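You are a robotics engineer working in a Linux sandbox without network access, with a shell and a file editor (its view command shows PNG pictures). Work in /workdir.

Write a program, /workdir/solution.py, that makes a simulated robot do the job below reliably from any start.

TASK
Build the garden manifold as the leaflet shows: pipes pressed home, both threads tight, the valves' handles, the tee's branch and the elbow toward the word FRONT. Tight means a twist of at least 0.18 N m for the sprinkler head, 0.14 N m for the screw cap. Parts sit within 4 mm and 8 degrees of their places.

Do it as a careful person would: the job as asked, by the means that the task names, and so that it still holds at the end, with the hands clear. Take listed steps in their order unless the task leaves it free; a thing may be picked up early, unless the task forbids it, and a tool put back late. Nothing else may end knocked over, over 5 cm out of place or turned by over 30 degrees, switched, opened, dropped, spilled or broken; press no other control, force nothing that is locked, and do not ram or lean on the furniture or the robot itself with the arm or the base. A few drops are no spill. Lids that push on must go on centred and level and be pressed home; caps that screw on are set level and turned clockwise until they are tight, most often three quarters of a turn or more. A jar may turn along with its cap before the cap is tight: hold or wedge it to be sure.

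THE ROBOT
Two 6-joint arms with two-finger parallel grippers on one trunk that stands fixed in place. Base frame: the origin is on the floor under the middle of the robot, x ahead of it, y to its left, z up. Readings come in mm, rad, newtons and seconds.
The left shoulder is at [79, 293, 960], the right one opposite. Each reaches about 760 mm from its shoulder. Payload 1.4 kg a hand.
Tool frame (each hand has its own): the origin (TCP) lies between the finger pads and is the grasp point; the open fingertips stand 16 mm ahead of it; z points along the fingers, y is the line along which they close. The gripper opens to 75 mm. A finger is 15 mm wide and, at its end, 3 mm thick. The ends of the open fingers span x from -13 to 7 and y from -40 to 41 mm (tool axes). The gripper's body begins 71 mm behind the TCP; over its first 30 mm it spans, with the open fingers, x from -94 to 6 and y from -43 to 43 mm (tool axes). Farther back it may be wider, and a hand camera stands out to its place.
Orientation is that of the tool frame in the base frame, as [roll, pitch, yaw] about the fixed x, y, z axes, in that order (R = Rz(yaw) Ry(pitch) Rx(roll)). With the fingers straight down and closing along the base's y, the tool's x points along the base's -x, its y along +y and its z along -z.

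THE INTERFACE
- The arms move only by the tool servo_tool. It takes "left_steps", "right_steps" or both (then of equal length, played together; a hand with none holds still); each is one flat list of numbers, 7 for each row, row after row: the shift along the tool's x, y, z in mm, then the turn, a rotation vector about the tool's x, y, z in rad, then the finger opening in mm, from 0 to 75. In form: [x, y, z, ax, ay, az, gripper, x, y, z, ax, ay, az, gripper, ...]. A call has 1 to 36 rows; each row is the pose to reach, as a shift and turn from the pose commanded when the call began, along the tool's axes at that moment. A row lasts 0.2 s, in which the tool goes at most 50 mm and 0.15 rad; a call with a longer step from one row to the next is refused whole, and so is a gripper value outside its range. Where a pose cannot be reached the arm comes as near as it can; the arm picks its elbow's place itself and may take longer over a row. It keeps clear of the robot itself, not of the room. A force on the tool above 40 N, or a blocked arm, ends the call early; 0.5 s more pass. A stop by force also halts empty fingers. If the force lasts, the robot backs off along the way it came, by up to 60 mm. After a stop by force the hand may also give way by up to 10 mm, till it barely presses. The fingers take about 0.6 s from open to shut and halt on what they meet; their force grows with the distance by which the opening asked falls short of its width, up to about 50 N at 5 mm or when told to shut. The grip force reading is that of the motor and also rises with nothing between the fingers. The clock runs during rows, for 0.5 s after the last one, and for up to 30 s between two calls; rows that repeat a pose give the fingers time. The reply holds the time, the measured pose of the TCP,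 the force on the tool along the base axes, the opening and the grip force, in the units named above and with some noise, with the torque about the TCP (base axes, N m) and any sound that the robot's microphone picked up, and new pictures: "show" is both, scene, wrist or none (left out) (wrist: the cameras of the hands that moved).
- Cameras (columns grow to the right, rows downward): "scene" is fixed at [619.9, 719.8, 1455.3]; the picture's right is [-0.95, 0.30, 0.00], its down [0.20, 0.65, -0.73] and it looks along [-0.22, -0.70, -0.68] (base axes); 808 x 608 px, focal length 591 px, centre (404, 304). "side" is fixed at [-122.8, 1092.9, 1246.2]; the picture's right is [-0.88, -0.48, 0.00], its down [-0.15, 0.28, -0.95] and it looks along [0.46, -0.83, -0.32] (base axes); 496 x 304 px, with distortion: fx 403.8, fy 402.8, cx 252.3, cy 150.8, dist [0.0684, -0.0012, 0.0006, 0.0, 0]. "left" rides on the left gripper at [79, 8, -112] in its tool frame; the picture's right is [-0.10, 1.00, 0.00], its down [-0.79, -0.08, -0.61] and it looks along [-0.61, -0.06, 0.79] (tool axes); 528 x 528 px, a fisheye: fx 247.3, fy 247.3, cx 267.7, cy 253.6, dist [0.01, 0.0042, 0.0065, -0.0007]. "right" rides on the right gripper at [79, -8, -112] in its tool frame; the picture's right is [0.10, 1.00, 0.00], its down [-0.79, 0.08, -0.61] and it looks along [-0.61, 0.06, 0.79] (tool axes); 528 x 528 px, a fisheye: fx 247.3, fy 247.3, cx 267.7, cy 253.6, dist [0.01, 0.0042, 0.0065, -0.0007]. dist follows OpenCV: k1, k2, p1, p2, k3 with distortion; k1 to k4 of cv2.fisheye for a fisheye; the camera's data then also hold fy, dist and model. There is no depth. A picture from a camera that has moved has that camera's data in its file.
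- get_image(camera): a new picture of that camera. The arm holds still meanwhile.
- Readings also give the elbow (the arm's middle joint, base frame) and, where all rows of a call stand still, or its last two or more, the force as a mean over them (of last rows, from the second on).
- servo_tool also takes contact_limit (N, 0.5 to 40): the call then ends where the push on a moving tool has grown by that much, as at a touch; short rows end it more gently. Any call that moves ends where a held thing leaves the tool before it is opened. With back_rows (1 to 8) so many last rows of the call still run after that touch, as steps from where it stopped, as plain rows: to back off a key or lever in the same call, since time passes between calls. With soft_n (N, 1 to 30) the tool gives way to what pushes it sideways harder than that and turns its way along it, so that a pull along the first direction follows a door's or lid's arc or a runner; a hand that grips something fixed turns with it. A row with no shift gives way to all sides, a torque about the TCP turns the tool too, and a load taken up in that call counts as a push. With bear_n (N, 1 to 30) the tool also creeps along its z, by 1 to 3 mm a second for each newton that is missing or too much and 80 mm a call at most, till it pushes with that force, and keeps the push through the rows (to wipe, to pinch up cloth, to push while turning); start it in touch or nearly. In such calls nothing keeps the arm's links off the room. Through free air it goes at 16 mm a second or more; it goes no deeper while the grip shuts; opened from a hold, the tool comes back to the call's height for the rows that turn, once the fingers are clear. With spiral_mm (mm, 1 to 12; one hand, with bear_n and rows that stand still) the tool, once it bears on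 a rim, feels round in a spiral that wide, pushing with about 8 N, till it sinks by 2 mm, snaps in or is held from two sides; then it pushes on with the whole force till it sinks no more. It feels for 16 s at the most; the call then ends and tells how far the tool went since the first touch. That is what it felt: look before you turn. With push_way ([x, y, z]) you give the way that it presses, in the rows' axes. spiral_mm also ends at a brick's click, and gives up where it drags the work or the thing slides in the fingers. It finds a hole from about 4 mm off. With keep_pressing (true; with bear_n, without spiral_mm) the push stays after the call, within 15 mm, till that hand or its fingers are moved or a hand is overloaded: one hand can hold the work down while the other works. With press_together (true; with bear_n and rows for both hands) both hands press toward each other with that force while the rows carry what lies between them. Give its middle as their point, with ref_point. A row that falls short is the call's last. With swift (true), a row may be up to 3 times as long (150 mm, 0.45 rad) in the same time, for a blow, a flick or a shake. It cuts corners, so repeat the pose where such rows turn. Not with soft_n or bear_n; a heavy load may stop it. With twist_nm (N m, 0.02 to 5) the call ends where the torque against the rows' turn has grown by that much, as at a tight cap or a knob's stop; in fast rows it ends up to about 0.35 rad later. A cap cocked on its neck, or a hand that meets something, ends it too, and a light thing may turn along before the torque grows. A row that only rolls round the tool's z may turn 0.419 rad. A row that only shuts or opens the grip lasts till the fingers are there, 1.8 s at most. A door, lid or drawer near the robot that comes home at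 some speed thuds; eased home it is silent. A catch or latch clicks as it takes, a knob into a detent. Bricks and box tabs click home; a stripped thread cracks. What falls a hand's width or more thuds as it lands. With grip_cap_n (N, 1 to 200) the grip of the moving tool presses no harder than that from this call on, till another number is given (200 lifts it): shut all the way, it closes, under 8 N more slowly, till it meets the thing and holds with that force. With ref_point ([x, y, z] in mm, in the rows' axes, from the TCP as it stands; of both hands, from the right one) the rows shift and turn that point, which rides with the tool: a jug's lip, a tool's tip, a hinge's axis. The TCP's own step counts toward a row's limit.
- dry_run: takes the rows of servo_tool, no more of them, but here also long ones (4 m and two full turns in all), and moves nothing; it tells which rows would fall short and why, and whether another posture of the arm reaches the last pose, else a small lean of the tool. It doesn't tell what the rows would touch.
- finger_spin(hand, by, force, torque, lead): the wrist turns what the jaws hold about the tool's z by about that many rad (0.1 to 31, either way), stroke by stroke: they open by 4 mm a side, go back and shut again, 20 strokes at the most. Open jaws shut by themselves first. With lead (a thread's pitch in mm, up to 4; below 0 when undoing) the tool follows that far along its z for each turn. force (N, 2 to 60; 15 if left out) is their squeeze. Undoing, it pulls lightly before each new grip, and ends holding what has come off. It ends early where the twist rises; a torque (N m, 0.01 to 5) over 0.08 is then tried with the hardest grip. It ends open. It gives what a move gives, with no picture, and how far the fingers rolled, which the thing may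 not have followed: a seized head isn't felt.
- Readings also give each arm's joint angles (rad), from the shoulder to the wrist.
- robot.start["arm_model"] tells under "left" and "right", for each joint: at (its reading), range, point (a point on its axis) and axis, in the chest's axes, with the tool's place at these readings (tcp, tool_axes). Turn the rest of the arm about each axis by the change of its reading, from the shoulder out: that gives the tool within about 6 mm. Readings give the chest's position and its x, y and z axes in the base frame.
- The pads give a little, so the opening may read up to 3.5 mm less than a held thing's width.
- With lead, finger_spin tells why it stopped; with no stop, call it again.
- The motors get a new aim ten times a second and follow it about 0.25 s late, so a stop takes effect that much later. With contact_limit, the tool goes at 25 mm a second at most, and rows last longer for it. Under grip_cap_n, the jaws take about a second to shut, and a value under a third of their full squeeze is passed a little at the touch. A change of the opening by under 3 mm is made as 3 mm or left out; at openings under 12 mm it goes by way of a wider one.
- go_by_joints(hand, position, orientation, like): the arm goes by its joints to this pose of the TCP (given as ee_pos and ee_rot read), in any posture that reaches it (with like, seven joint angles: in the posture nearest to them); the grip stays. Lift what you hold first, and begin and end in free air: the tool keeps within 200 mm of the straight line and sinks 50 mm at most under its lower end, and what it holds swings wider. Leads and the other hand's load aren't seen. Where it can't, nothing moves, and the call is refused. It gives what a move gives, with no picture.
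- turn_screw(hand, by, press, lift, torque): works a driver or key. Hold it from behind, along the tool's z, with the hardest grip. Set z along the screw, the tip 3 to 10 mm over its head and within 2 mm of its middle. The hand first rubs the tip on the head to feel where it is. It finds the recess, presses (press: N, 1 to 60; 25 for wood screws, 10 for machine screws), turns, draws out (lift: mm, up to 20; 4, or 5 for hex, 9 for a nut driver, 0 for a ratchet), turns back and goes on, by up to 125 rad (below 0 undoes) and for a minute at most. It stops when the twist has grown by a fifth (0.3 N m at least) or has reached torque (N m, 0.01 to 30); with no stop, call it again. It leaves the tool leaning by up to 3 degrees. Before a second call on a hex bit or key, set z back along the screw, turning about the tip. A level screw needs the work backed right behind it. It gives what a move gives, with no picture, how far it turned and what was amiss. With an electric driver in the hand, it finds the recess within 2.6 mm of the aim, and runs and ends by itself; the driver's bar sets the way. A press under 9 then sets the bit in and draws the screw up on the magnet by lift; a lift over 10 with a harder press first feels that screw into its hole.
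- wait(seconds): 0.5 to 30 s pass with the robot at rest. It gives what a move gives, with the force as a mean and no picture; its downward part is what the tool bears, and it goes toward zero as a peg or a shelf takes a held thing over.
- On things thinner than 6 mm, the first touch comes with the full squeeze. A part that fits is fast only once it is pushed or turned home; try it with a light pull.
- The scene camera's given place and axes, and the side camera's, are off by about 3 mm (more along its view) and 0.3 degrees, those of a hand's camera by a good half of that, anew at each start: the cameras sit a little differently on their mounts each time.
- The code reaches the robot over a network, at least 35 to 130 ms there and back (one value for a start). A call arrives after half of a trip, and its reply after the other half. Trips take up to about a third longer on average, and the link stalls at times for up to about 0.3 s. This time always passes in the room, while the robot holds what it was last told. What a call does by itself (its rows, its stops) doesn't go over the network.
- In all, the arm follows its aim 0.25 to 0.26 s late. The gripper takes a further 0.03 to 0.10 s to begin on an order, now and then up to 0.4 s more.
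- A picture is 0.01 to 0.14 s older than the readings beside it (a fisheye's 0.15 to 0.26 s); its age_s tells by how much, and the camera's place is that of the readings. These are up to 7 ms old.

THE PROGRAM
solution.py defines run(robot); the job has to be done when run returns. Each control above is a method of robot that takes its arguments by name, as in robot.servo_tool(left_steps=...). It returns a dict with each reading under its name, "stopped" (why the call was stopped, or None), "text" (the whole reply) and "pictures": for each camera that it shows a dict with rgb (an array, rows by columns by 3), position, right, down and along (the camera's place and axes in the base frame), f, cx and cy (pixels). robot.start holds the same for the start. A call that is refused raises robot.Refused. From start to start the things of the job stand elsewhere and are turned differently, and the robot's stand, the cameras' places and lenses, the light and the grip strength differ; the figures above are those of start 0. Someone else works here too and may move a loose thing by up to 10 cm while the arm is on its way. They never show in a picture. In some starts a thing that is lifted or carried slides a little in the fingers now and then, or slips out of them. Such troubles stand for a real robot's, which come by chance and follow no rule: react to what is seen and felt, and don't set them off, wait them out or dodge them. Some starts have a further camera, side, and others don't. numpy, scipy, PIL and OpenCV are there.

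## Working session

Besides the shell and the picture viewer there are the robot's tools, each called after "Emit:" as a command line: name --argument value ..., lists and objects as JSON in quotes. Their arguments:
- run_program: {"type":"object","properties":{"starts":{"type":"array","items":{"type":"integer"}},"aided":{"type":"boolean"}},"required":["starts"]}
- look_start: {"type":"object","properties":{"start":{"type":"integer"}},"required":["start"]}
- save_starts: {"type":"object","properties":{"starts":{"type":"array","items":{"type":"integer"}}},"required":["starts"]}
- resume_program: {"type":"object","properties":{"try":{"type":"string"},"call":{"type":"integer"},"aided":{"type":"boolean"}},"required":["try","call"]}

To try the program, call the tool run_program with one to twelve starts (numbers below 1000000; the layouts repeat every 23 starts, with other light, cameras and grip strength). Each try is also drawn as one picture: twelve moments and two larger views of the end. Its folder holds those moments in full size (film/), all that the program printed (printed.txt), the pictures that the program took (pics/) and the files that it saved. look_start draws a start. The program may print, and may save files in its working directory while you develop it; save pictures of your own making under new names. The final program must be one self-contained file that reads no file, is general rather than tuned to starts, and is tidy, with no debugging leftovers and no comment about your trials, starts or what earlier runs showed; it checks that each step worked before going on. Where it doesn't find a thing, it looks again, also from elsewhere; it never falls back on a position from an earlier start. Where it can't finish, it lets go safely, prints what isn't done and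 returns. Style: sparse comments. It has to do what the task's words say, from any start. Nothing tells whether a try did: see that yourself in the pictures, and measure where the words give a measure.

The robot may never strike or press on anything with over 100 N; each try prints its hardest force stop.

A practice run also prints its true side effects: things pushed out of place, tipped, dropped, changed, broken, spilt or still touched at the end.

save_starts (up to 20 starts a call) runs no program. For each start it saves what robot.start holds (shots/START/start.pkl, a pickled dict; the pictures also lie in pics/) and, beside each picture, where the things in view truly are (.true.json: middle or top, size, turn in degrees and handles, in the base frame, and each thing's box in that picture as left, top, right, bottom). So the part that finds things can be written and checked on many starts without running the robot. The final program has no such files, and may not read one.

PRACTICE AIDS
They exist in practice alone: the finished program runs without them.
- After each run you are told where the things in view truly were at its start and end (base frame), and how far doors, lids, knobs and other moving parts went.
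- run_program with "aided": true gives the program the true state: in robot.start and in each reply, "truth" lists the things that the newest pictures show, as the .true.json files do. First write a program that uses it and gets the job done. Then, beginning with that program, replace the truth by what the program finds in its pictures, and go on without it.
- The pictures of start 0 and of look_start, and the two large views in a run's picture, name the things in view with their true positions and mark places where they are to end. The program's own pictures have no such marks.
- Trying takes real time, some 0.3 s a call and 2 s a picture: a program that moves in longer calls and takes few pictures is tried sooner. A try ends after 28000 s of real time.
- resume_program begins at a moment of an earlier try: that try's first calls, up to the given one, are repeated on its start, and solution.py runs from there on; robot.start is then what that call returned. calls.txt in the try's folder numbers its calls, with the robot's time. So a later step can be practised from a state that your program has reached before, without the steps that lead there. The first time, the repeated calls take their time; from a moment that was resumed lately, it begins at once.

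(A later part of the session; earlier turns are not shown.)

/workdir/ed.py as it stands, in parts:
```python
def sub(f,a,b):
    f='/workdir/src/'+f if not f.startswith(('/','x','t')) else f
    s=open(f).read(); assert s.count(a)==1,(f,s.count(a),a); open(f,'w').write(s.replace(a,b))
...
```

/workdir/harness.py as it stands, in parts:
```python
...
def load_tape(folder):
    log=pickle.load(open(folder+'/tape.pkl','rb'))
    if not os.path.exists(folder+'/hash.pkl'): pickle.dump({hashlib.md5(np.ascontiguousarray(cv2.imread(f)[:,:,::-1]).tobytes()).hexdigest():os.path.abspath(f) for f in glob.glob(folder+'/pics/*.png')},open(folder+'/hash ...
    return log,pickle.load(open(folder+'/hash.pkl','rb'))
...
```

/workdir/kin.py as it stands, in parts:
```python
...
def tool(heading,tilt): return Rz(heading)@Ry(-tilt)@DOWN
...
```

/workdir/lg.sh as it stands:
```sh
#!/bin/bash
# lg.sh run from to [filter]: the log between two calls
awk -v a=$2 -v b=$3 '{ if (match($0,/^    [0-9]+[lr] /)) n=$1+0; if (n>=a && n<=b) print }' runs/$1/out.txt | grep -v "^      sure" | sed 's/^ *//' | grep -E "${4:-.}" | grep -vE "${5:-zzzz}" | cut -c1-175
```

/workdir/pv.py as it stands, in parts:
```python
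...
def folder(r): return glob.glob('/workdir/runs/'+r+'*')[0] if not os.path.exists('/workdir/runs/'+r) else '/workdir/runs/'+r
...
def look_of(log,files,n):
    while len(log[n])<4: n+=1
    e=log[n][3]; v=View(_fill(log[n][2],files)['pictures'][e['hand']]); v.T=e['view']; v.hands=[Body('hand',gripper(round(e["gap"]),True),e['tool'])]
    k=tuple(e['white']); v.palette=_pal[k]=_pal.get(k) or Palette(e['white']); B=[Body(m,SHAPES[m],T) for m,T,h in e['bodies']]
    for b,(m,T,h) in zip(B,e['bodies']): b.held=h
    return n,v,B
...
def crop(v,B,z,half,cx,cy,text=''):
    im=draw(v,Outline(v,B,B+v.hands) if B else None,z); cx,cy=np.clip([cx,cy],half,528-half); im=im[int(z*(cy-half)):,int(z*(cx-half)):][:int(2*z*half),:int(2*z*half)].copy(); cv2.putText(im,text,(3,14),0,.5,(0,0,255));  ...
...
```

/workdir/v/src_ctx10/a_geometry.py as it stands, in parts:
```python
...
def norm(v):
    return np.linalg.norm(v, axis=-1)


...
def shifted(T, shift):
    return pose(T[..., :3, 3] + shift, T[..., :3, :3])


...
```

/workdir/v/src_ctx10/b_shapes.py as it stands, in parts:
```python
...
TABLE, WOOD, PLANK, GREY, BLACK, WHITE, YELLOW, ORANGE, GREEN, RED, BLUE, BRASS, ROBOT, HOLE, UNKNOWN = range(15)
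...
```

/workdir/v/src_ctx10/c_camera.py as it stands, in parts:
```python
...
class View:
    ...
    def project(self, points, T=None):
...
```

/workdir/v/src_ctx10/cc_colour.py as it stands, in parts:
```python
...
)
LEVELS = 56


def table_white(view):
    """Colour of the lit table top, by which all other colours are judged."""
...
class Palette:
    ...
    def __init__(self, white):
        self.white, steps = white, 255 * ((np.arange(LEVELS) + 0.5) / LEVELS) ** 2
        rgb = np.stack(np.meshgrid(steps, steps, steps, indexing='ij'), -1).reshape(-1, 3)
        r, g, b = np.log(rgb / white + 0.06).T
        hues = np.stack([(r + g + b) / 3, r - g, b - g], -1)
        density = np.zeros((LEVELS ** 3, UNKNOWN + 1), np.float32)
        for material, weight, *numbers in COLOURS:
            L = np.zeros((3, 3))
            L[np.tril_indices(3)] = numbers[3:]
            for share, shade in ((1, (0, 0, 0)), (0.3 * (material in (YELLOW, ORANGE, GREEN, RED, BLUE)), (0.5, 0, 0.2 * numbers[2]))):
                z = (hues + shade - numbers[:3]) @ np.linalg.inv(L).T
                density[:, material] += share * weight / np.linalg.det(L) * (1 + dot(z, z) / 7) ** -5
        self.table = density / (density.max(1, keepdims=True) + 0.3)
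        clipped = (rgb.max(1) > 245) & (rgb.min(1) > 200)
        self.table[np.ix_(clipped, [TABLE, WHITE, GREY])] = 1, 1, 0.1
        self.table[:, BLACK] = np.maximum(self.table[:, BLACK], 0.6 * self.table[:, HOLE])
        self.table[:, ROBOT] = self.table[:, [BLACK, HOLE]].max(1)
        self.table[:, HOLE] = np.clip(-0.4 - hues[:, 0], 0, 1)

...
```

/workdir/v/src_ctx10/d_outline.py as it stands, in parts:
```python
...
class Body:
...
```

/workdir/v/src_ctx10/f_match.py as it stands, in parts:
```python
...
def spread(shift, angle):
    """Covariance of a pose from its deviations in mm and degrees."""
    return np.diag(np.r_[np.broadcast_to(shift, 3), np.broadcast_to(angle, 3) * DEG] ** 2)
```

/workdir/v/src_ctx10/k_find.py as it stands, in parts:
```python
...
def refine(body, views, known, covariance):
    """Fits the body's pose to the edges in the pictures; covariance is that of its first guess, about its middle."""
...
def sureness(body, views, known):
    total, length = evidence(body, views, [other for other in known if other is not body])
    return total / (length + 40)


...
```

View /workdir/v/a.png

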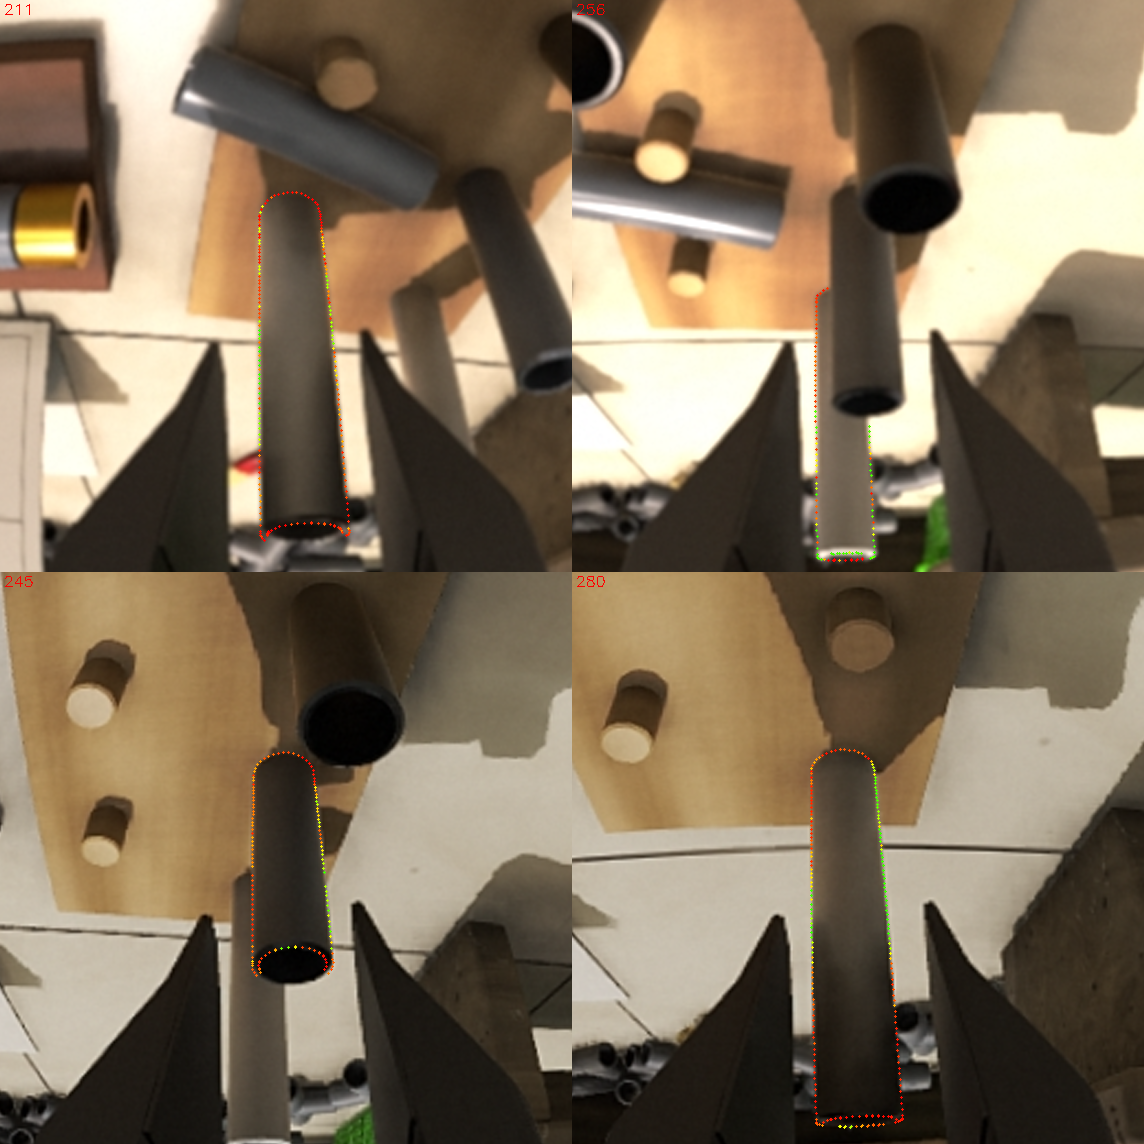

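```bash
cd /workdir && export OMP_NUM_THREADS=1 OPENBLAS_NUM_THREADS=1; cat > t35.py <<'E'
# sureness of present parts and of displaced phantoms in the reach_for / watch pictures
from pv import *
import re,collections
res=collections.defaultdict(lambda:([],[]))
rng=np.random.default_rng(1)
for r in sorted(x for x in os.listdir('runs') if x.startswith('028')):
    log,files=load_tape(folder(r)); L=open('runs/%s/out.txt'%r).read().split('\n')
    for a,b in zip(L,L[1:]):
        m=re.match(r'\s+(\d+)[lr] (travel<reach_for|watch<take).* T\((\S+) (\S+) (\S+)\)',a); s=re.match(r'\s+sure (.*) (-?\d+) \(1\)',b)
        if not (m and s) or norm(np.array(m.groups()[2:],float))>7: continue
        n,v,B=look_of(log,files,int(m[1])); tool=v.hands[0].T; c=[x for x in B if x.name==s[1]]
        if not c: continue
        b=min(c,key=lambda b:norm(b.centre-tool[:3,3])); key=(s[1],m[2][:5]); res[key][0].append(sureness(b,[v],B)); others=[x for x in B if x is not b]
        if m[2][0]=='t':
          for k in range(2):
            a=rng.uniform(0,7); p=Body(b.name,b.shape,shifted(b.T,rng.uniform(15,45)*np.array([np.cos(a),np.sin(a),0]))); refine(p,[v],others,spread((2,2,.4),(2,2,3)))
            if norm(p.centre-b.centre)>8: res[key][1].append(sureness(p,[v],others))
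for k in sorted(res):
    t,f=(np.sort(100*np.array(x)).round().astype(int) for x in res[k]); print(k,'true',t[:5],'med',np.median(t),len(t),'| false',f[::-1][:5],np.median(f) if len(f) else '')
E
python t35.py > o1.txt; python - <<'E'
from ed import *
sub('cc_colour.py','''            for share, shade in ((1, (0, 0, 0)), (0.3 * (material in (YELLOW, ORANGE, GREEN, RED, BLUE)), (0.5, 0, 0.2 * numbers[2]))):
''','''            for share, shade in ((1, (0, 0, 0)), (IN_SHADE.get(material, 0), (0.8 if material == WHITE else 0.5, 0, 0.2 * numbers[2]))):
''')
sub('cc_colour.py','LEVELS = 56\n','''LEVELS = 56
# how often a material is seen in the hand's deep shadow
IN_SHADE = {WHITE: 0.12, GREY: 0.15, **dict.fromkeys((YELLOW, ORANGE, GREEN, RED, BLUE), 0.3)}
''')
E
python t35.py > o2.txt; paste -d'\n' o1.txt o2.txt
```

```text
('adaptor', 'trave') true [18 34 34 35 37] med 38.0 20 | false [  3   1  -1  -5 -10] -24.5
('adaptor', 'trave') true [21 34 36 36 37] med 38.0 20 | false [  3   0  -1  -3 -11] -24.0
('adaptor', 'watch') true [22 27 30 36 36] med 30.0 5 | false [] 
('adaptor', 'watch') true [25 33 34 40 40] med 34.0 5 | false [] 
('blue valve', 'trave') true [29 33 43 47 49] med 43.0 5 | false [ -9 -13 -29 -30 -32] -32.0
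('blue valve', 'trave') true [29 34 46 48 49] med 46.0 5 | false [ -7 -12 -29 -30 -31] -31.5
('blue valve', 'watch') true [27 27 29 35 37] med 29.0 5 | false [] 
('blue valve', 'watch') true [29 30 33 39 44] med 33.0 5 | false [] 
('elbow', 'trave') true [-26  24  26  45] med 25.0 4 | false [ 15 -18 -19 -20 -21] -20.0
('elbow', 'trave') true [-25  23  27  45] med 25.0 4 | false [ 17 -18 -19 -20 -20] -20.0
('elbow', 'watch') true [30 39 41] med 39.0 3 | false [] 
('elbow', 'watch') true [30 41 42] med 41.0 3 | false [] 
('hose tail', 'trave') true [39 43 49] med 43.0 3 | false [ 33 -27 -32 -38 -40] -35.0
('hose tail', 'trave') true [39 43 49] med 43.0 3 | false [ 33 -27 -32 -38 -40] -35.0
('hose tail', 'watch') true [38 38 43] med 38.0 3 | false [] 
('hose tail', 'watch') true [38 38 43] med 38.0 3 | false [] 
('long pipe', 'trave') true [ 6  8  8 11 11] med 23.5 16 | false [11  8  5 -2 -3] -15.0
('long pipe', 'trave') true [13 13 16 16 18] med 33.0 16 | false [27 14 11 10  9] -12.0
('long pipe', 'watch') true [24 24 27 31 33] med 38.0 13 | false [] 
('long pipe', 'watch') true [24 31 33 35 35] med 39.0 13 | false [] 
('red valve', 'trave') true [35 38 42 43 47] med 43.0 7 | false [ -3  -6 -23 -25 -31] -34.5
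('red valve', 'trave') true [37 39 44 44 47] med 44.0 7 | false [ -3  -6 -23 -24 -30] -34.0
('red valve', 'watch') true [-4 32 33 43 48] med 33.0 5 | false [] 
('red valve', 'watch') true [-4 32 38 44 49] med 38.0 5 | false [] 
('screw cap', 'trave') true [21 22 26 28 28] med 36.5 16 | false [ -9 -10 -13 -21 -22] -35.0
('screw cap', 'trave') true [21 22 26 28 28] med 37.0 16 | false [ -8 -10 -13 -21 -22] -35.0
('screw cap', 'watch') true [26 30 33 41 43] med 42.0 8 | false [] 
('screw cap', 'watch') true [26 30 33 41 43] med 42.0 8 | false [] 
('short pipe', 'trave') true [ 3  8  8 13 13] med 18.5 18 | false [ -2 -10 -12 -14 -17] -29.0
('short pipe', 'trave') true [ 5 11 13 14 15] med 18.5 18 | false [ -1 -10 -12 -13 -16] -28.5
('short pipe', 'watch') true [ 5 13 13 14 14] med 17.0 16 | false [] 
('short pipe', 'watch') true [14 15 15 15 17] med 19.5 16 | false [] 
('sprinkler head', 'trave') true [36 36 41 41 42] med 42.0 9 | false [-19 -21 -24 -24 -29] -39.0
('sprinkler head', 'trave') true [36 36 41 41 42] med 42.0 9 | false [-17 -21 -24 -24 -29] -39.5
('sprinkler head', 'watch') true [25 45 49 56 60] med 52.5 6 | false [] 
('sprinkler head', 'watch') true [25 45 50 56 60] med 53.0 6 | false [] 
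('stop end', 'trave') true [39] med 39.0 1 | false [ -6 -44] -25.0
('stop end', 'trave') true [39] med 39.0 1 | false [ -6 -44] -25.0
('stop end', 'watch') true [43] med 43.0 1 | false [] 
('stop end', 'watch') true [57] med 57.0 1 | false [] 
('stub pipe', 'trave') true [34 39 49] med 39.0 3 | false [ 12  -7  -9 -31 -35] -20.0
('stub pipe', 'trave') true [33 39 49] med 39.0 3 | false [ 12  -7  -9 -31 -35] -20.0
('stub pipe', 'watch') true [27 32 35] med 32.0 3 | false [] 
('stub pipe', 'watch') true [26 31 35] med 31.0 3 | false [] 
('tee', 'trave') true [25 33 38 41 53] med 39.5 6 | false [  3  -5  -9 -11 -14] -19.5
('tee', 'trave') true [28 33 41 44 54] med 42.5 6 | false [  5  -4  -6 -11 -14] -18.5
('tee', 'watch') true [31 32 36 44 45] med 40.0 6 | false [] 
('tee', 'watch') true [32 38 42 48 49] med 45.0 6 | false [] 
('washer', 'trave') true [14 14 15 15 15] med 22.0 14 | false [12 -2 -4 -4 -6] -13.0
('washer', 'trave') true [14 14 15 15 15] med 22.0 14 | false [12 -2 -2 -4 -6] -13.0
('washer', 'watch') true [11 12 41 48] med 26.5 4 | false [] 
('washer', 'watch') true [12 12 41 48] med 26.5 4 | false [] 
```

```bash
cd /workdir && export OMP_NUM_THREADS=1 OPENBLAS_NUM_THREADS=1; grep -H "^END" runs/028*/out.txt; grep -h searched runs/028*/out.txt | awk '{print $2}' | tr '\n' ' '; echo; for r in runs/028*; do echo $r; grep -E "TROUBLE" $r/out.txt | cut -c10-90 | awk '{$1="";print}' | tr '\n' ';' | cut -c1-1200; echo; done; cat t2.py
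```

```text
runs/028_start69/out.txt:END calls 617 clock 1526.9 cpu 247
runs/028_start72/out.txt:END calls 383 clock 957.8 cpu 240
runs/028_start74/out.txt:END calls 1062 clock 2437.1 cpu 360
runs/028_start77/out.txt:END calls 1041 clock 2238.0 cpu 303
runs/028_start80/out.txt:END calls 921 clock 2532.9 cpu 504
runs/028_start83/out.txt:END calls 473 clock 1153.0 cpu 216
runs/028_start85/out.txt:END calls 244 clock 880.4 cpu 745
runs/028_start89/out.txt:END calls 1193 clock 3018.0 cpu 482
15s 90s 16s 103s 24s 94s 14s 16s 113s 35s 103s 5s 11s 9s 7s 26s 9s 7s 13s 9s 7s 7s 28s 97s 8s 179s 87s 17s 17s 95s 4s 5s 13s 11s 
runs/028_start69
 551 the washer is not seen between the fingers; 560 the washer is not seen between the fingers; 565 no way to set down the washer; 573 the washer is not seen between the fingers; 578 no way to set down the washer; 586 the washer is not seen between the fingers; 591 no way to set down the washer; 599 the washer is not seen between the fingers; 604 no way to set down the washer; 612 no way to set down the washer; 616 no way to bring the washer to its place; 616 no way to set down the washer;

runs/028_start72
 337 the right hand has met something; 341 the right hand has met something; 345 the right hand has met something; 349 the right hand has met something; 353 the right hand has met something; 357 the right hand has met something; 361 the right hand has met something; 365 the right hand has met something; 370 the right hand has met something; 374 the right hand has met something; 378 the right hand has met something; 382 the right hand has met something;

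runs/028_start74
 379 the short pipe does not go into its place; 1048 the elbow is not seen in its place; 1055 the elbow is not where it was; 1062 no clear way for the right arm; 1062 no clear way for the right arm; 1062 no clear way for the right arm; 1062 no clear way for the right arm; 1062 no clear way for the right arm; 1062 no clear way for the right arm; 1062 no clear way for the right arm; 1062 no clear way for the right arm; 1062 no clear way for the right arm; 1062 no clear way for the right arm;

runs/028_start77
 1040 out of reach of the right arm; 1040 out of reach of the right arm; 1040 no way to set down the elbow; 1040 out of reach of the right arm; 1040 no way to set down the elbow; 1040 out of reach of the right arm; 1040 no way to set down the elbow; 1040 out of reach of the right arm; 1040 no way to set down the elbow; 1040 out of reach of the right arm; 1040 no way to set down the elbow; 1040 out of reach of the right arm; 1040 no way to set down the elbow;

runs/028_start80
 211 the long pipe is not where it was; 218 the long pipe is not where it was; 256 the short pipe is not where it was; 390 the short pipe does not go into its place; 744 the washer is not where it was; 802 the washer is not where it was; 871 the washer has not gone over the thread; 888 the washer has not gone over the thread; 898 no way to set down the washer; 901 the left arm was stopped on its way; 905 the header was not found; 919 the washer is not seen between the fingers; 919 no way to set down the washer;

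runs/028_start83
 472 no way to set down the washer; 472 no way to set down the washer; 472 no way to set down the washer; 472 no way to set down the washer; 472 no way to set down the washer; 472 no way to bring the washer to its place; 472 no way to set down the washer;

runs/028_start85
 243 no way to bring the long pipe to its place;

runs/028_start89
 245 the short pipe is not where it was; 280 the long pipe is not where it was; 552 the left hand has met something; 650 the left hand has met something; 970 no clear way for the left arm; 970 no clear way for the left arm; 1115 no way to take hold of the blue valve; 1122 no way to take hold of the blue valve; 1129 no way to take hold of the blue valve; 1136 no way to take hold of the blue valve; 1143 no way to take hold of the blue valve; 1150 no way to take hold of the blue valve; 1157 no way to take hold of the blue valve; 1164 no way to take hold of the blue valve; 1171 no way to take hold of the blue valve; 1178 no way to take hold of the blue valve; 1185 no way to take hold of the blue valve; 1192 no way to take hold of the blue valve;

from dv2 import *
L=survey_logs(); R=pickle.load(open('reg.pkl','rb'))
FIT=['blue valve','red valve','tee','elbow','adaptor','hose tail','sprinkler head','screw cap','stop end','washer']; PIP=['long pipe']*2+['short pipe']*2+['stub pipe']*3
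def views(s,idx):
    V=[]; pal=None
    for i in idx:
        l=L[s][i]; v=View(l['pic']); v.T=R[s,i][0]; v.hands=[Body('hand',gripper(75,True),R[s,i][1])]; v.palette=pal=pal or Palette(table_white(v)); V.append(v)
    return V
def test(s,side,show=False):
    B=truth_bodies([l['truth'] for l in L[s]]); known=[b for b in B if b.name in SLABS]
    bd=[b for b in known if b.name==('fittings board' if side else 'pipe board')][0]
    V=views(s,[side,2+side,4+side,6+side]); c=bd.T[:2,3]; t=time.time()
    F=find(FIT if side else PIP,V,known,(c-[190,190],c+[190,220])); out=[]
    for b,e in F:
        T=[u for u in B if u.name==b.name]; u=min(T,key=lambda u:norm(u.centre-b.centre)); d=norm(u.centre-b.centre); tilt=np.degrees(np.arccos(b.T[2,2])); tt=u.t['tilt'] if u.t else 0
        if b.name in REVERSIBLE: tilt=min(tilt,180-tilt)
        dy=np.degrees(angle_between(b.T[:3,1],u.T[:3,1])) if HOLDS[b.name][0]==1 and tt<6 else 0
        bad=d>4 or abs(tilt-tt)>8 or dy>10
        out.append('%s %d'%(b.name[:5],e)+(' [d%.0f t%.0f/%d y%.0f]'%(d,tilt,tt,dy) if bad else ''))
    print(s,s%23,'%.0fs'%(time.time()-t),'; '.join(out),flush=True)
    if show:
        A=[b for b,e in F]; cv2.imwrite('v/a.png',np.vstack([np.hstack([draw(v,Outline(v,A,A+known+v.hands))[:640,130:930] for v in V[k:k+2]]) for k in (0,2)]))
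if __name__=='__main__':
    for s in (sorted(L) if sys.argv[1]=='all' else map(int,sys.argv[1].split(','))):
        for side in map(int,sys.argv[2]): test(s,side,len(sys.argv)>3)
```

```bash
cd /workdir && export OMP_NUM_THREADS=1 OPENBLAS_NUM_THREADS=1; ./lg.sh 028_start80 860 905 | cut -c1-160; ./lg.sh 028_start74 262 300 | cut -c1-170
```

```text
860l watch<review g29.0 F(0 1 1) Tz0.00 miss(-2.4 -2.0 22.9) lean6.3 hand(0.6 -0.1 11.3) s58 T(2.7 1.6 -2.4) t5 y-59.0 |63 T(0.8 3.3 1.2) t0 y-89.0
861r second_look<watch g74.9 F(-2 -1 -1) Tz0.00 miss(-2.5 -1.9 23.0) lean6.2 hand(0.5 -0.1 11.4) s3 T(2.6 1.6 -2.3) t5 y-59.0 |46 T(0.8 3.3 1.2) t0 y-89.0
>regain #861 t=2285 
862l _go2<enter g29.0 F(-2 1 -1) Tz0.00 miss(-0.5 0.7 7.2) lean0.8 hand(0.8 0.1 11.1) s49 T(2.3 2.1 -2.6) t9 y-59.0 |64 T(0.7 3.3 1.2) t0 y-89.0
863r second_look<enter g74.9 F(-1 -1 -0) Tz0.00 miss(-0.4 0.6 7.1) lean0.9 hand(0.8 0.1 11.2) s13 T(2.2 2.2 -2.5) t9 y-59.0 |44 T(0.8 3.3 1.2) t0 y-89.0
864l _go2<enter g29.0 F(0 1 -0) Tz-0.01 miss(0.9 0.5 6.4) lean0.4
865l _go2<enter g29.0 F(0 -0 1) Tz0.01 miss(0.1 0.9 5.2) lean0.5
866l _go2<enter g29.0 F(0 -1 0) Tz0.00 miss(0.2 -0.1 5.4) lean0.4
867l touch<enter g29.7 F(-1 1 3) Tz0.01 miss(3.5 -1.9 1.8) lean0.8
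>seat_washer #867 t=2297 
868l touch<seat_washer g29.7 F(-1 1 3) Tz0.02 miss(4.9 -1.3 0.8) lean1.1
869l watch<review g29.7 F(-1 1 3) Tz0.00 miss(2.9 -0.9 0.0) lean9.6 hand(3.5 0.1 10.8) s79 T(4.8 0.6 -0.4) t15 y-60.0 |61 T(0.8 3.1 1.3) t0 y-89.0
870r second_look<watch g74.9 F(-2 -0 -1) Tz-0.03 miss(2.2 -0.7 0.2) lean9.8 hand(3.7 0.2 10.5) s57 T(5.0 0.6 -0.6) t15 y-60.0 |41 T(0.6 3.4 1.3) t0 y-89.0
871l _go2<back_out g29.7 F(0 0 0) Tz0.00 miss(1.5 -0.9 22.1) lean9.9
!!TROUBLE seat_washer 871 the washer has not gone over the thread
>recover #871 t=2307 
>find_header #871 t=2307 
872l travel<park g29.7 F(1 0 1) Tz0.01
873r travel<park g74.9 F(2 -0 0) Tz-0.01
874l travel<find_header g29.7 F(0 -0 0) Tz-0.01 hand(3.8 0.2 10.3) s45 T(6.8 2.4 -3.3) t13 y-47.0
>inspect #874 t=2323 
875l travel<look_at g29.7 F(1 0 1) Tz0.01 miss(-37.2 26.9 3.5) lean9.7 hand(4.2 0.2 9.8) s80 T(3.5 -4.2 0.4) t5 y-87.0 |65 T(0.5 0.4 0.6) t0 y-89.0
876l travel<look_at g29.7 F(0 -0 0) Tz-0.02 miss(-41.8 -12.4 3.0) lean9.6 hand(4.3 0.2 9.6) s67 T(6.6 3.4 1.2) t5 y-30.0 |46 T(-0.4 2.5 0.8) t0 y-89.0
fitted adaptor True sure 40 miss (-0.1 -0.1 -23.2) askew -0.0  T(-2.1 1.8 1.1) t0 y77.0 |  T(-0.4 2.5 0.8) t0 y-89.0
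>enter #876 t=2336 
877l travel<enter g29.7 F(-2 0 -1) Tz0.04 miss(-2.5 -0.7 22.5) lean0.6 hand(4.6 0.3 9.3) s81 T(6.0 -0.0 -0.3) t5 y-59.0 |64 T(-0.1 2.8 0.9) t0 y-89.0
878r travel<stand_by g74.9 F(-1 -1 -0) Tz-0.01 miss(-2.5 -0.7 22.5) lean0.6
standby 0.2s dist 241 angle 94
879l watch<review g29.7 F(-1 -0 -0) Tz0.06 miss(-2.8 -0.1 22.7) lean1.3 hand(5.1 0.3 8.9) s81 T(6.1 -0.4 0.6) t5 y-59.0 |59 T(-0.3 3.1 0.9) t0 y-89.0
880r second_look<watch g74.9 F(-2 -1 0) Tz-0.07 miss(-2.7 -0.1 22.5) lean1.9 hand(5.3 0.3 9.0) s24 T(7.3 -0.5 0.9) t5 y-59.0 |58 T(0.0 3.0 0.9) t0 y-89.0
881l _go2<enter g29.7 F(0 -0 1) Tz0.05 miss(-0.9 -0.9 8.3) lean1.2 hand(5.6 0.3 8.5) s80 T(7.5 0.4 1.1) t4 y-59.0 |67 T(0.1 3.2 0.9) t0 y-89.0
882r second_look<enter g74.9 F(-2 -0 -0) Tz-0.05 miss(-0.6 -1.0 8.3) lean1.2 hand(5.5 0.2 8.7) s33 T(7.3 0.5 1.2) t4 y-59.0 |46 T(0.2 3.2 0.9) t0 y-89.0
883l _go2<enter g29.7 F(-0 0 1) Tz-0.02 miss(-0.3 -0.1 3.5) lean0.5
884l touch<enter g29.7 F(0 -0 1) Tz0.01 miss(1.3 -0.6 -0.7) lean0.2
>seat_washer #884 t=2354 
885l touch<seat_washer g29.7 F(-1 -1 2) Tz0.01 miss(2.9 -1.6 -1.5) lean0.9
886l watch<review g29.7 F(-1 1 2) Tz0.02 miss(2.9 -1.6 -0.7) lean1.0 hand(5.7 0.2 8.4) s77 T(7.9 0.1 1.3) t2 y-59.0 |69 T(0.1 3.3 1.1) t0 y-89.0
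887r second_look<watch g74.9 F(-2 -1 0) Tz0.01 miss(1.9 -1.3 -1.1) lean2.4 hand(6.5 0.2 7.9) s33 T(8.6 -0.0 1.6) t2 y-59.0 |43 T(0.1 3.4 1.1) t0 y-89.0
888l _go2<back_out g29.7 F(0 0 -0) Tz-0.02 miss(2.3 -0.5 23.3) lean2.3
!!TROUBLE seat_washer 888 the washer has not gone over the thread
>recover #888 t=2364 
>find_header #888 t=2364 
889l travel<park g29.7 F(0 -2 -1) Tz0.01
890r travel<park g74.9 F(1 0 1) Tz-0.02
891l travel<find_header g29.7 F(0 0 1) Tz0.04 hand(7.0 0.2 7.9) s44 T(9.6 2.4 -4.0) t21 y-49.0
892l travel<find_header g29.7 F(1 -2 -1) Tz0.01 hand(7.0 0.2 7.9) s49 T(9.8 -0.9 -2.7) t16 y-65.0
893l travel<park g29.7 F(0 -0 -1) Tz0.02
894r travel<find_header g74.9 F(1 -0 1) Tz0.01 hand(7.1 0.2 8.0) s0 T(3.0 0.3 -9.8) t56 y-60.0
895r travel<find_header g74.9 F(0 -1 0) Tz0.03 hand(7.1 0.2 8.0) s0 T(3.0 0.3 -9.8) t56 y-60.0
>inspect #895 t=2402 
896l travel<look_at g29.7 F(0 -1 1) Tz0.04 miss(-42.8 31.4 -4.1) lean6.6 hand(7.1 0.4 8.0) s28 T(6.1 -5.0 2.3) t5 y-87.0 |60 T(0.5 3.1 0.9) t0 y-89.0
897l travel<park g29.7 F(1 -1 0) Tz0.02
898r travel<look_at g74.9 F(-1 -1 -1) Tz0.00 hand(7.0 0.4 8.0) s0 T(3.6 -0.3 -10.3) t55 y-60.0
fitted adaptor True sure 42 miss (-0.2 -0.0 -23.1) askew -0.0  T(-3.3 3.9 0.8) t0 y77.0 |  T(-0.5 4.3 1.0) t0 y-89.0
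>put_away #898 t=2420 
!!TROUBLE put_away 898 no way to set down the washer
>recover #898 t=2420 
>find_header #898 t=2420 
899r travel<park g74.9 F(1 -1 1) Tz-0.02
901l travel<find_header g29.0 F(1 0 -0) Tz0.03 hand(7.1 0.4 8.0) s7
901l travel<find_header g29.0 F(1 0 -0) Tz0.03 hand(7.1 0.4 8.0) s7 STOP stopped in row 16 (left hand): the held thing left the tool; the commanded pose is now 
!!TROUBLE find_header 901 the left arm was stopped on its way
>recover #901 t=2431 
>find_header #901 t=2431 
902l travel<park g29.0 F(2 1 0) Tz-0.01
903l travel<find_header g29.0 F(-1 0 1) Tz0.04 hand(7.1 0.4 8.0) s2
904l travel<find_header g29.0 F(0 -1 1) Tz0.03 hand(7.1 0.3 8.1) s5
905l travel<find_header g29.0 F(-1 3 -1) Tz-0.04 hand(7.0 0.3 8.1) s7
!!TROUBLE find_header 905 the header was not found
>recover #905 t=2451 
>find_header #905 t=2451 
262l travel<enter g20.9 F(-1 -0 1) Tz0.01 miss(1.7 3.0 22.0) lean1.6 hand(-26.2 -0.0 14.1) s60 T(0.4 -0.1 -0.6) t2 y80.0 |58 T(0.6 -0.1 -0.2) t0 y109.0
263r travel<stand_by g75.0 F(-2 -0 -0) Tz-0.05 miss(1.7 3.0 22.0) lean1.6
standby 0.3s dist 202 angle 97
264l watch<review g20.9 F(-1 0 1) Tz-0.02 miss(1.7 3.3 21.4) lean2.2 hand(-26.2 -0.1 14.2) s58 T(0.7 0.1 0.0) t2 y80.0 |57 T(0.7 -0.1 -0.2) t0 y109.0
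265r second_look<watch g75.0 F(-0 -0 1) Tz-0.02 miss(1.6 3.5 21.7) lean2.2 hand(-25.9 -0.1 13.9) s69 T(0.4 -0.2 -0.3) t2 y80.0 |67 T(0.5 -0.2 -0.2) t0 y109.0
266l _go2<enter g20.9 F(-1 -0 -0) Tz0.02 miss(2.5 0.2 9.6) lean0.2 hand(-25.9 -0.1 13.9) s60 T(0.6 -0.3 -0.3) t1 y80.0 |55 T(0.6 -0.2 -0.2) t0 y109.0
267r second_look<enter g75.0 F(0 -1 -1) Tz-0.02 miss(2.6 0.4 9.8) lean0.3 hand(-25.8 -0.1 13.8) s73 T(0.5 -0.4 -0.5) t1 y80.0 |66 T(0.5 -0.2 -0.2) t0 y109.0
268l _go2<enter g20.9 F(-2 1 0) Tz0.02 miss(1.1 0.4 3.0) lean0.6
269l _go2<enter g20.9 F(-3 0 -1) Tz0.00 miss(-0.4 0.7 3.4) lean1.0
270l _go2<enter g20.9 F(-1 1 1) Tz-0.03 miss(1.0 -0.1 4.8) lean0.6
271l touch<enter g20.9 F(-3 1 1) Tz0.00 miss(1.3 -0.7 -0.3) lean0.6
272l _go2<enter g20.9 F(-2 0 0) Tz-0.02 miss(-0.5 0.0 5.2) lean0.9
273l touch<enter g20.9 F(-4 0 2) Tz0.00 miss(-0.3 -0.7 -1.5) lean1.0
274l _go2<enter g20.9 F(-2 -0 0) Tz0.04 miss(-0.3 0.3 5.0) lean1.4
275l touch<enter g20.9 F(-4 2 2) Tz-0.02 miss(0.1 -0.6 -1.0) lean1.5
276l _go2<enter g20.9 F(2 -0 -0) Tz0.02 miss(-0.0 0.1 14.8) lean1.1
277l watch<review g20.9 F(1 -0 -0) Tz-0.02 miss(0.7 0.2 14.6) lean1.0 hand(-25.9 -0.2 13.9) s59 T(0.3 -0.4 -0.3) t1 y80.0 |58 T(1.1 0.1 -0.2) t0 y109.0
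278r second_look<watch g75.0 F(-0 -2 1) Tz0.00 miss(0.6 0.4 14.9) lean1.0 hand(-25.7 -0.2 13.7) s72 T(-0.2 -0.7 -0.6) t1 y80.0 |69 T(0.5 -0.0 -0.3) t0 y109.0
279l _go2<enter g20.9 F(0 1 1) Tz-0.03 miss(1.6 0.1 9.3) lean0.6 hand(-25.8 -0.2 13.7) s59 T(0.1 -0.4 0.0) t1 y80.0 |55 T(0.5 -0.1 -0.3) t0 y109.0
280r second_look<enter g75.0 F(0 0 1) Tz-0.01 miss(1.6 0.3 9.4) lean0.6 hand(-25.7 -0.1 13.6) s74 T(0.0 -0.5 -0.1) t1 y80.0 |68 T(0.5 -0.0 -0.3) t0 y109.0
281l _go2<enter g20.9 F(-2 0 0) Tz0.02 miss(0.1 0.7 4.4) lean0.7
282l touch<enter g20.9 F(-4 0 1) Tz0.00 miss(-0.0 -0.2 -1.4) lean0.6
283l _go2<enter g20.9 F(-2 -0 0) Tz-0.03 miss(0.3 -1.4 5.7) lean0.7
284l touch<enter g20.9 F(-3 1 2) Tz-0.01 miss(0.8 -1.8 -0.3) lean1.2
285l _go2<enter g20.9 F(-1 0 -0) Tz0.00 miss(0.9 -0.4 4.7) lean0.5
286l _go2<enter g20.9 F(-2 0 1) Tz0.01 miss(-1.4 0.8 4.9) lean0.9
287l _go2<enter g20.9 F(-2 0 1) Tz0.02 miss(0.4 0.3 4.2) lean0.7
288l touch<enter g20.9 F(-1 0 2) Tz-0.01 miss(3.5 -0.5 0.4) lean0.5
289l _go2<enter g20.9 F(2 0 -1) Tz-0.02 miss(0.8 0.6 15.0) lean0.5
290l watch<review g20.9 F(1 1 -2) Tz0.02 miss(0.7 0.9 14.6) lean0.7 hand(-25.8 -0.3 13.8) s58 T(0.5 0.2 -0.3) t1 y80.0 |56 T(1.2 0.3 -0.3) t0 y109.0
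291r second_look<watch g75.0 F(-0 0 0) Tz0.01 miss(0.6 0.9 14.4) lean0.7 hand(-26.0 -0.3 13.9) s69 T(0.2 0.3 -0.1) t1 y80.0 |69 T(0.7 0.4 -0.3) t0 y109.0
292l _go2<enter g20.9 F(0 0 0) Tz0.02 miss(2.2 -0.0 11.9) lean0.4 hand(-26.0 -0.3 14.0) s61 T(-0.2 0.1 0.4) t1 y80.0 |57 T(0.7 0.4 -0.3) t0 y109.0
293r second_look<enter g75.0 F(-1 -1 0) Tz-0.01 miss(2.2 0.1 12.1) lean0.4 hand(-25.9 -0.3 13.9) s71 T(-0.2 0.0 -0.8) t1 y80.0 |69 T(0.6 0.4 -0.3) t0 y109.0
294l _go2<enter g20.9 F(-2 -1 1) Tz-0.02 miss(-2.4 1.9 3.4) lean0.9
295l _go2<enter g20.9 F(-1 1 1) Tz0.02 miss(0.5 0.9 5.0) lean1.2
296l _go2<enter g20.9 F(-2 -0 1) Tz-0.01 miss(-0.8 1.3 3.8) lean1.2
297l touch<enter g20.9 F(-0 0 1) Tz0.01 miss(2.4 0.6 -0.0) lean0.5
298l _go2<enter g20.9 F(-2 -0 -0) Tz-0.01 miss(1.1 0.8 5.3) lean0.4
299l _go2<enter g20.7 F(-1 0 0) Tz-0.02 miss(-0.5 0.4 3.8) lean0.6
300l _go2<enter g20.7 F(-2 -0 1) Tz-0.01 miss(-2.3 0.6 3.8) lean1.1
```

```bash
cd /workdir && export OMP_NUM_THREADS=1 OPENBLAS_NUM_THREADS=1; ./lg.sh 028_start74 250 420 "touch<enter|>grab|>enter|>set_down|TROUBLE|sink|snap" | cut -c1-150; python - <<'E'
import re,glob
for f in sorted(glob.glob('runs/028*/out.txt')):
    out=[]; n=0; name=''
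    for l in open(f):
        if '>install' in l: name=l.split('== ')[1].strip()[:5]
        if '>enter' in l: out.append([name,0,0,''])
        m=re.match(r'\s+\d+([lr]) touch<enter',l)
        if m: out[-1][1]+=1; out[-1][3]=m[1]
        if re.match(r'\s+\d+([lr]) _go2<enter',l): out[-1][2]+=1
    print(f[9:16],' '.join('%s%s:%d/%d'%(o[0][:4],o[3].upper(),o[1],o[2]) for o in out if o[1]))
E
```

```text
>grab #251 t=656 short pipe L at(495 231 739) axis(-1.0 -0.2 0.0) tilt20 reach377 grip(7 0 68) cost0.7 play16
>enter #261 t=683 
271l touch<enter g20.9 F(-3 1 1) Tz0.00 miss(1.3 -0.7 -0.3) lean0.6
273l touch<enter g20.9 F(-4 0 2) Tz0.00 miss(-0.3 -0.7 -1.5) lean1.0
275l touch<enter g20.9 F(-4 2 2) Tz-0.02 miss(0.1 -0.6 -1.0) lean1.5
282l touch<enter g20.9 F(-4 0 1) Tz0.00 miss(-0.0 -0.2 -1.4) lean0.6
284l touch<enter g20.9 F(-3 1 2) Tz-0.01 miss(0.8 -1.8 -0.3) lean1.2
288l touch<enter g20.9 F(-1 0 2) Tz-0.01 miss(3.5 -0.5 0.4) lean0.5
297l touch<enter g20.9 F(-0 0 1) Tz0.01 miss(2.4 0.6 -0.0) lean0.5
301l touch<enter g20.7 F(-2 0 0) Tz0.01 miss(-0.3 -0.4 -1.0) lean0.3
304l touch<enter g20.7 F(-3 1 1) Tz-0.01 miss(-0.8 -1.1 -2.0) lean0.4
313l touch<enter g20.7 F(-2 1 2) Tz-0.02 miss(2.6 0.2 -0.4) lean0.4
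316l touch<enter g20.7 F(-0 -1 1) Tz-0.02 miss(1.4 1.0 -1.2) lean0.3
319l touch<enter g20.7 F(-2 2 2) Tz0.02 miss(1.2 -1.4 0.1) lean0.4
326l touch<enter g20.7 F(-2 2 2) Tz0.01 miss(-1.1 -1.6 -1.5) lean0.9
329l touch<enter g20.7 F(-2 0 1) Tz0.01 miss(-1.1 0.7 -1.2) lean0.6
333l touch<enter g20.7 F(-1 -1 1) Tz-0.02 miss(1.0 1.7 -1.3) lean0.5
342l touch<enter g20.7 F(-1 1 3) Tz0.01 miss(1.6 1.5 -0.8) lean1.0
346l touch<enter g20.7 F(-2 1 2) Tz0.04 miss(3.3 -2.2 0.1) lean0.3
350l touch<enter g20.7 F(-2 1 1) Tz0.00 miss(-0.6 -0.7 -1.7) lean0.6
357l touch<enter g20.7 F(-2 1 2) Tz0.00 miss(-1.8 -1.0 -1.7) lean1.9
361l touch<enter g20.7 F(1 2 2) Tz0.00 miss(0.9 -2.9 0.1) lean1.7
365l touch<enter g20.7 F(-1 1 2) Tz-0.02 miss(3.8 -1.6 0.1) lean0.4
372l touch<enter g20.7 F(-1 0 2) Tz0.01 miss(4.0 1.2 -0.1) lean0.4
376l touch<enter g20.7 F(-2 2 2) Tz-0.01 miss(-0.3 -0.2 -1.6) lean1.8
378l touch<enter g20.7 F(-1 -0 2) Tz-0.01 miss(-0.0 -3.2 -0.1) lean0.9
!!TROUBLE enter 379 the short pipe does not go into its place
>enter #385 t=940 
396l touch<enter g20.7 F(-4 1 2) Tz-0.01 miss(-0.2 -0.3 -1.3) lean0.5
400l touch<enter g20.7 F(-3 2 2) Tz0.01 miss(2.0 -0.0 -0.2) lean0.3
404l touch<enter g20.7 F(-2 1 2) Tz-0.05 miss(3.0 -0.0 -0.1) lean0.4
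413l touch<enter g20.7 F(-3 0 2) Tz0.00 miss(0.5 -0.2 -0.6) lean0.8
417l touch<enter g20.7 F(-2 1 1) Tz0.01 miss(-1.0 -0.8 -1.2) lean0.7
420l touch<enter g20.7 F(-2 -0 2) Tz-0.01 miss(4.2 -2.2 0.2) lean0.9
start69 screR:6/17 longL:2/5 shorL:2/6 shorL:2/4 longL:7/19 adapL:6/14 blueR:6/17 red R:3/9 teeR:6/19
start72 screR:4/12 longL:2/4 shorL:1/4 shorL:2/4 longL:1/4
start74 screR:1/4 longR:2/6 shorL:3/6 shorL:24/68 shorL:13/43 longL:1/4 adapR:4/10 blueR:1/3 red R:1/4 teeR:1/2 washR:1/4 spriR:1/4 stubR:1/2 stubL:1/3 stubL:3/5 hoseR:1/2 elboR:1/2
start77 screR:1/4 longL:1/4 shorL:1/3 shorL:2/6 longL:1/4 adapL:3/7 blueL:1/3 red R:2/7 teeR:4/15 washL:1/4 spriL:3/9 stubL:1/2 stubL:1/4 stubL:2/5 hoseL:3/8
start80 screR:3/10 longL:2/7 shorL:24/74 shorL:2/5 shorL:2/5 longL:6/15 adapL:2/3 blueR:5/16 red R:12/43 teeR:2/7 washL:1/4 washL:1/2
start83 screR:4/11 longL:1/4 shorL:2/7 shorL:2/6 longL:1/3 adapL:4/12 blueR:2/7 red R:1/2 teeR:1/4
start85 screR:6/18
start89 screR:2/4 longL:1/4 shorL:2/4 shorL:1/4 longL:1/2 adapL:4/10 blueR:4/15 red R:1/4 teeR:1/4 washL:1/4 spriL:6/21 spriL:18/63 spriL:1/3 stubL:1/3 stubL:1/3 stubR:1/4 hoseR:5/12 elboR:1/2 stopR:1/3
```

```bash
cd /workdir && export OMP_NUM_THREADS=1 OPENBLAS_NUM_THREADS=1; ./lg.sh 028_start80 835 860 | cut -c1-160;  cat > t36.py <<'E'
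# t36.py run calls name [zoom half]: crops centred on a body, with and without its outline
from pv import *
log,files=load_tape(folder(sys.argv[1])); z,half=[float(x) for x in (sys.argv[4:]+['3.5','45'][len(sys.argv)-4:])]; A=[]; C=[]
for n in map(int,sys.argv[2].split(',')):
    n,v,B=look_of(log,files,n); tool=v.hands[0].T
    b=min([b for b in B if b.name==sys.argv[3]],key=lambda b:norm(b.centre-tool[:3,3])); cx,cy=v.project(b.centre)
    A.append(crop(v,B,z,half,cx,cy,str(n))); C.append(crop(v,[],z,half,cx,cy,str(n)))
cv2.imwrite('v/a.png',np.vstack([np.hstack(A),np.hstack(C)]))
E
python t36.py 028_start80 860,861,879,880 washer
```

```text
835r travel<reach_for g46.9 F(-1 0 0) Tz0.03 s33 T(3.2 2.6 -0.2) t0 y-93.0
836r _go2<reach_for g46.9 F(-1 2 0) Tz0.02 s31 T(3.2 2.6 -0.3) t0 y-93.0
837r _go2<close_in g46.9 F(0 1 0) Tz0.01 s22 T(3.2 2.6 -0.3) t0 y-93.0
838r pinch<grasp g29.0 F(-0 0 1) Tz-0.02
839r pinch<grasp g29.0 F(-0 1 1) Tz-0.03
840r _go2<take g29.0 F(0 -0 -1) Tz-0.03
841r watch<take g29.0 F(-0 -1 -1) Tz0.03 hand(3.4 1.2 13.5) s6 T(3.5 2.3 -28.4) t0 y-95.0
>regain #841 t=2225 
>recover #841 t=2225 
842r recover<install g44.9 F(0 -0 -1) Tz-0.02
>seek #842 t=2227 
>search 842 ['washer'] [[282.0, -439.0], [552.0, -169.0]]
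843r travel<look_at g74.9 F(-2 0 -1) Tz-0.03
844r travel<look_at g74.9 F(-2 0 -1) Tz0.04
845r travel<look_at g74.9 F(1 0 -0) Tz0.00
846r travel<look_at g74.9 F(2 0 -0) Tz0.00
find washe(417 -305)21
847r travel<look_at g74.9 F(2 1 -0) Tz0.00
848r travel<look_at g74.9 F(2 1 1) Tz0.00
find washe(417 -305)22
searched 7s 848 missing [] washe(417 -305 738)
>grab #848 t=2247 washer L at(417 -305 737) axis(0.0 0.0 1.0) tilt53 reach693 grip(-9 0 12) cost1.3 play16
>reach_for #848 t=2247 
849r travel<park g74.9 F(-0 0 -2) Tz0.05
851l travel<reach_for g46.9 F(-1 2 -0) Tz0.01 s33 T(4.7 1.0 0.3) t0 y-95.0
852l _go2<reach_for g46.9 F(-1 3 1) Tz0.01 s23 T(4.7 1.1 0.2) t0 y-95.0
853l _go2<close_in g46.9 F(-2 2 1) Tz0.03 s29 T(4.8 1.1 0.2) t0 y-95.0
854l pinch<grasp g29.0 F(-2 3 2) Tz-0.02
855l pinch<grasp g29.0 F(-2 1 -0) Tz0.03
856l _go2<take g29.0 F(2 -2 -0) Tz0.00
857l watch<take g29.0 F(2 -1 -1) Tz-0.02 hand(2.2 -0.1 12.2) s35 T(6.3 -0.3 -3.0) t6 y-105.0
>enter #857 t=2271 
858l travel<enter g29.0 F(1 -0 0) Tz0.02 miss(-2.9 -1.9 22.1) lean1.8 hand(1.8 0.1 11.9) s54 T(2.9 1.7 -1.5) t5 y-59.0 |63 T(0.4 3.4 1.2) t0 y-89.0
859r travel<stand_by g74.9 F(-2 -2 -0) Tz0.01 miss(-2.9 -1.9 22.1) lean1.8
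standby 0.2s dist 242 angle 95
860l watch<review g29.0 F(0 1 1) Tz0.00 miss(-2.4 -2.0 22.9) lean6.3 hand(0.6 -0.1 11.3) s58 T(2.7 1.6 -2.4) t5 y-59.0 |63 T(0.8 3.3 1.2) t0 y-89.0
```

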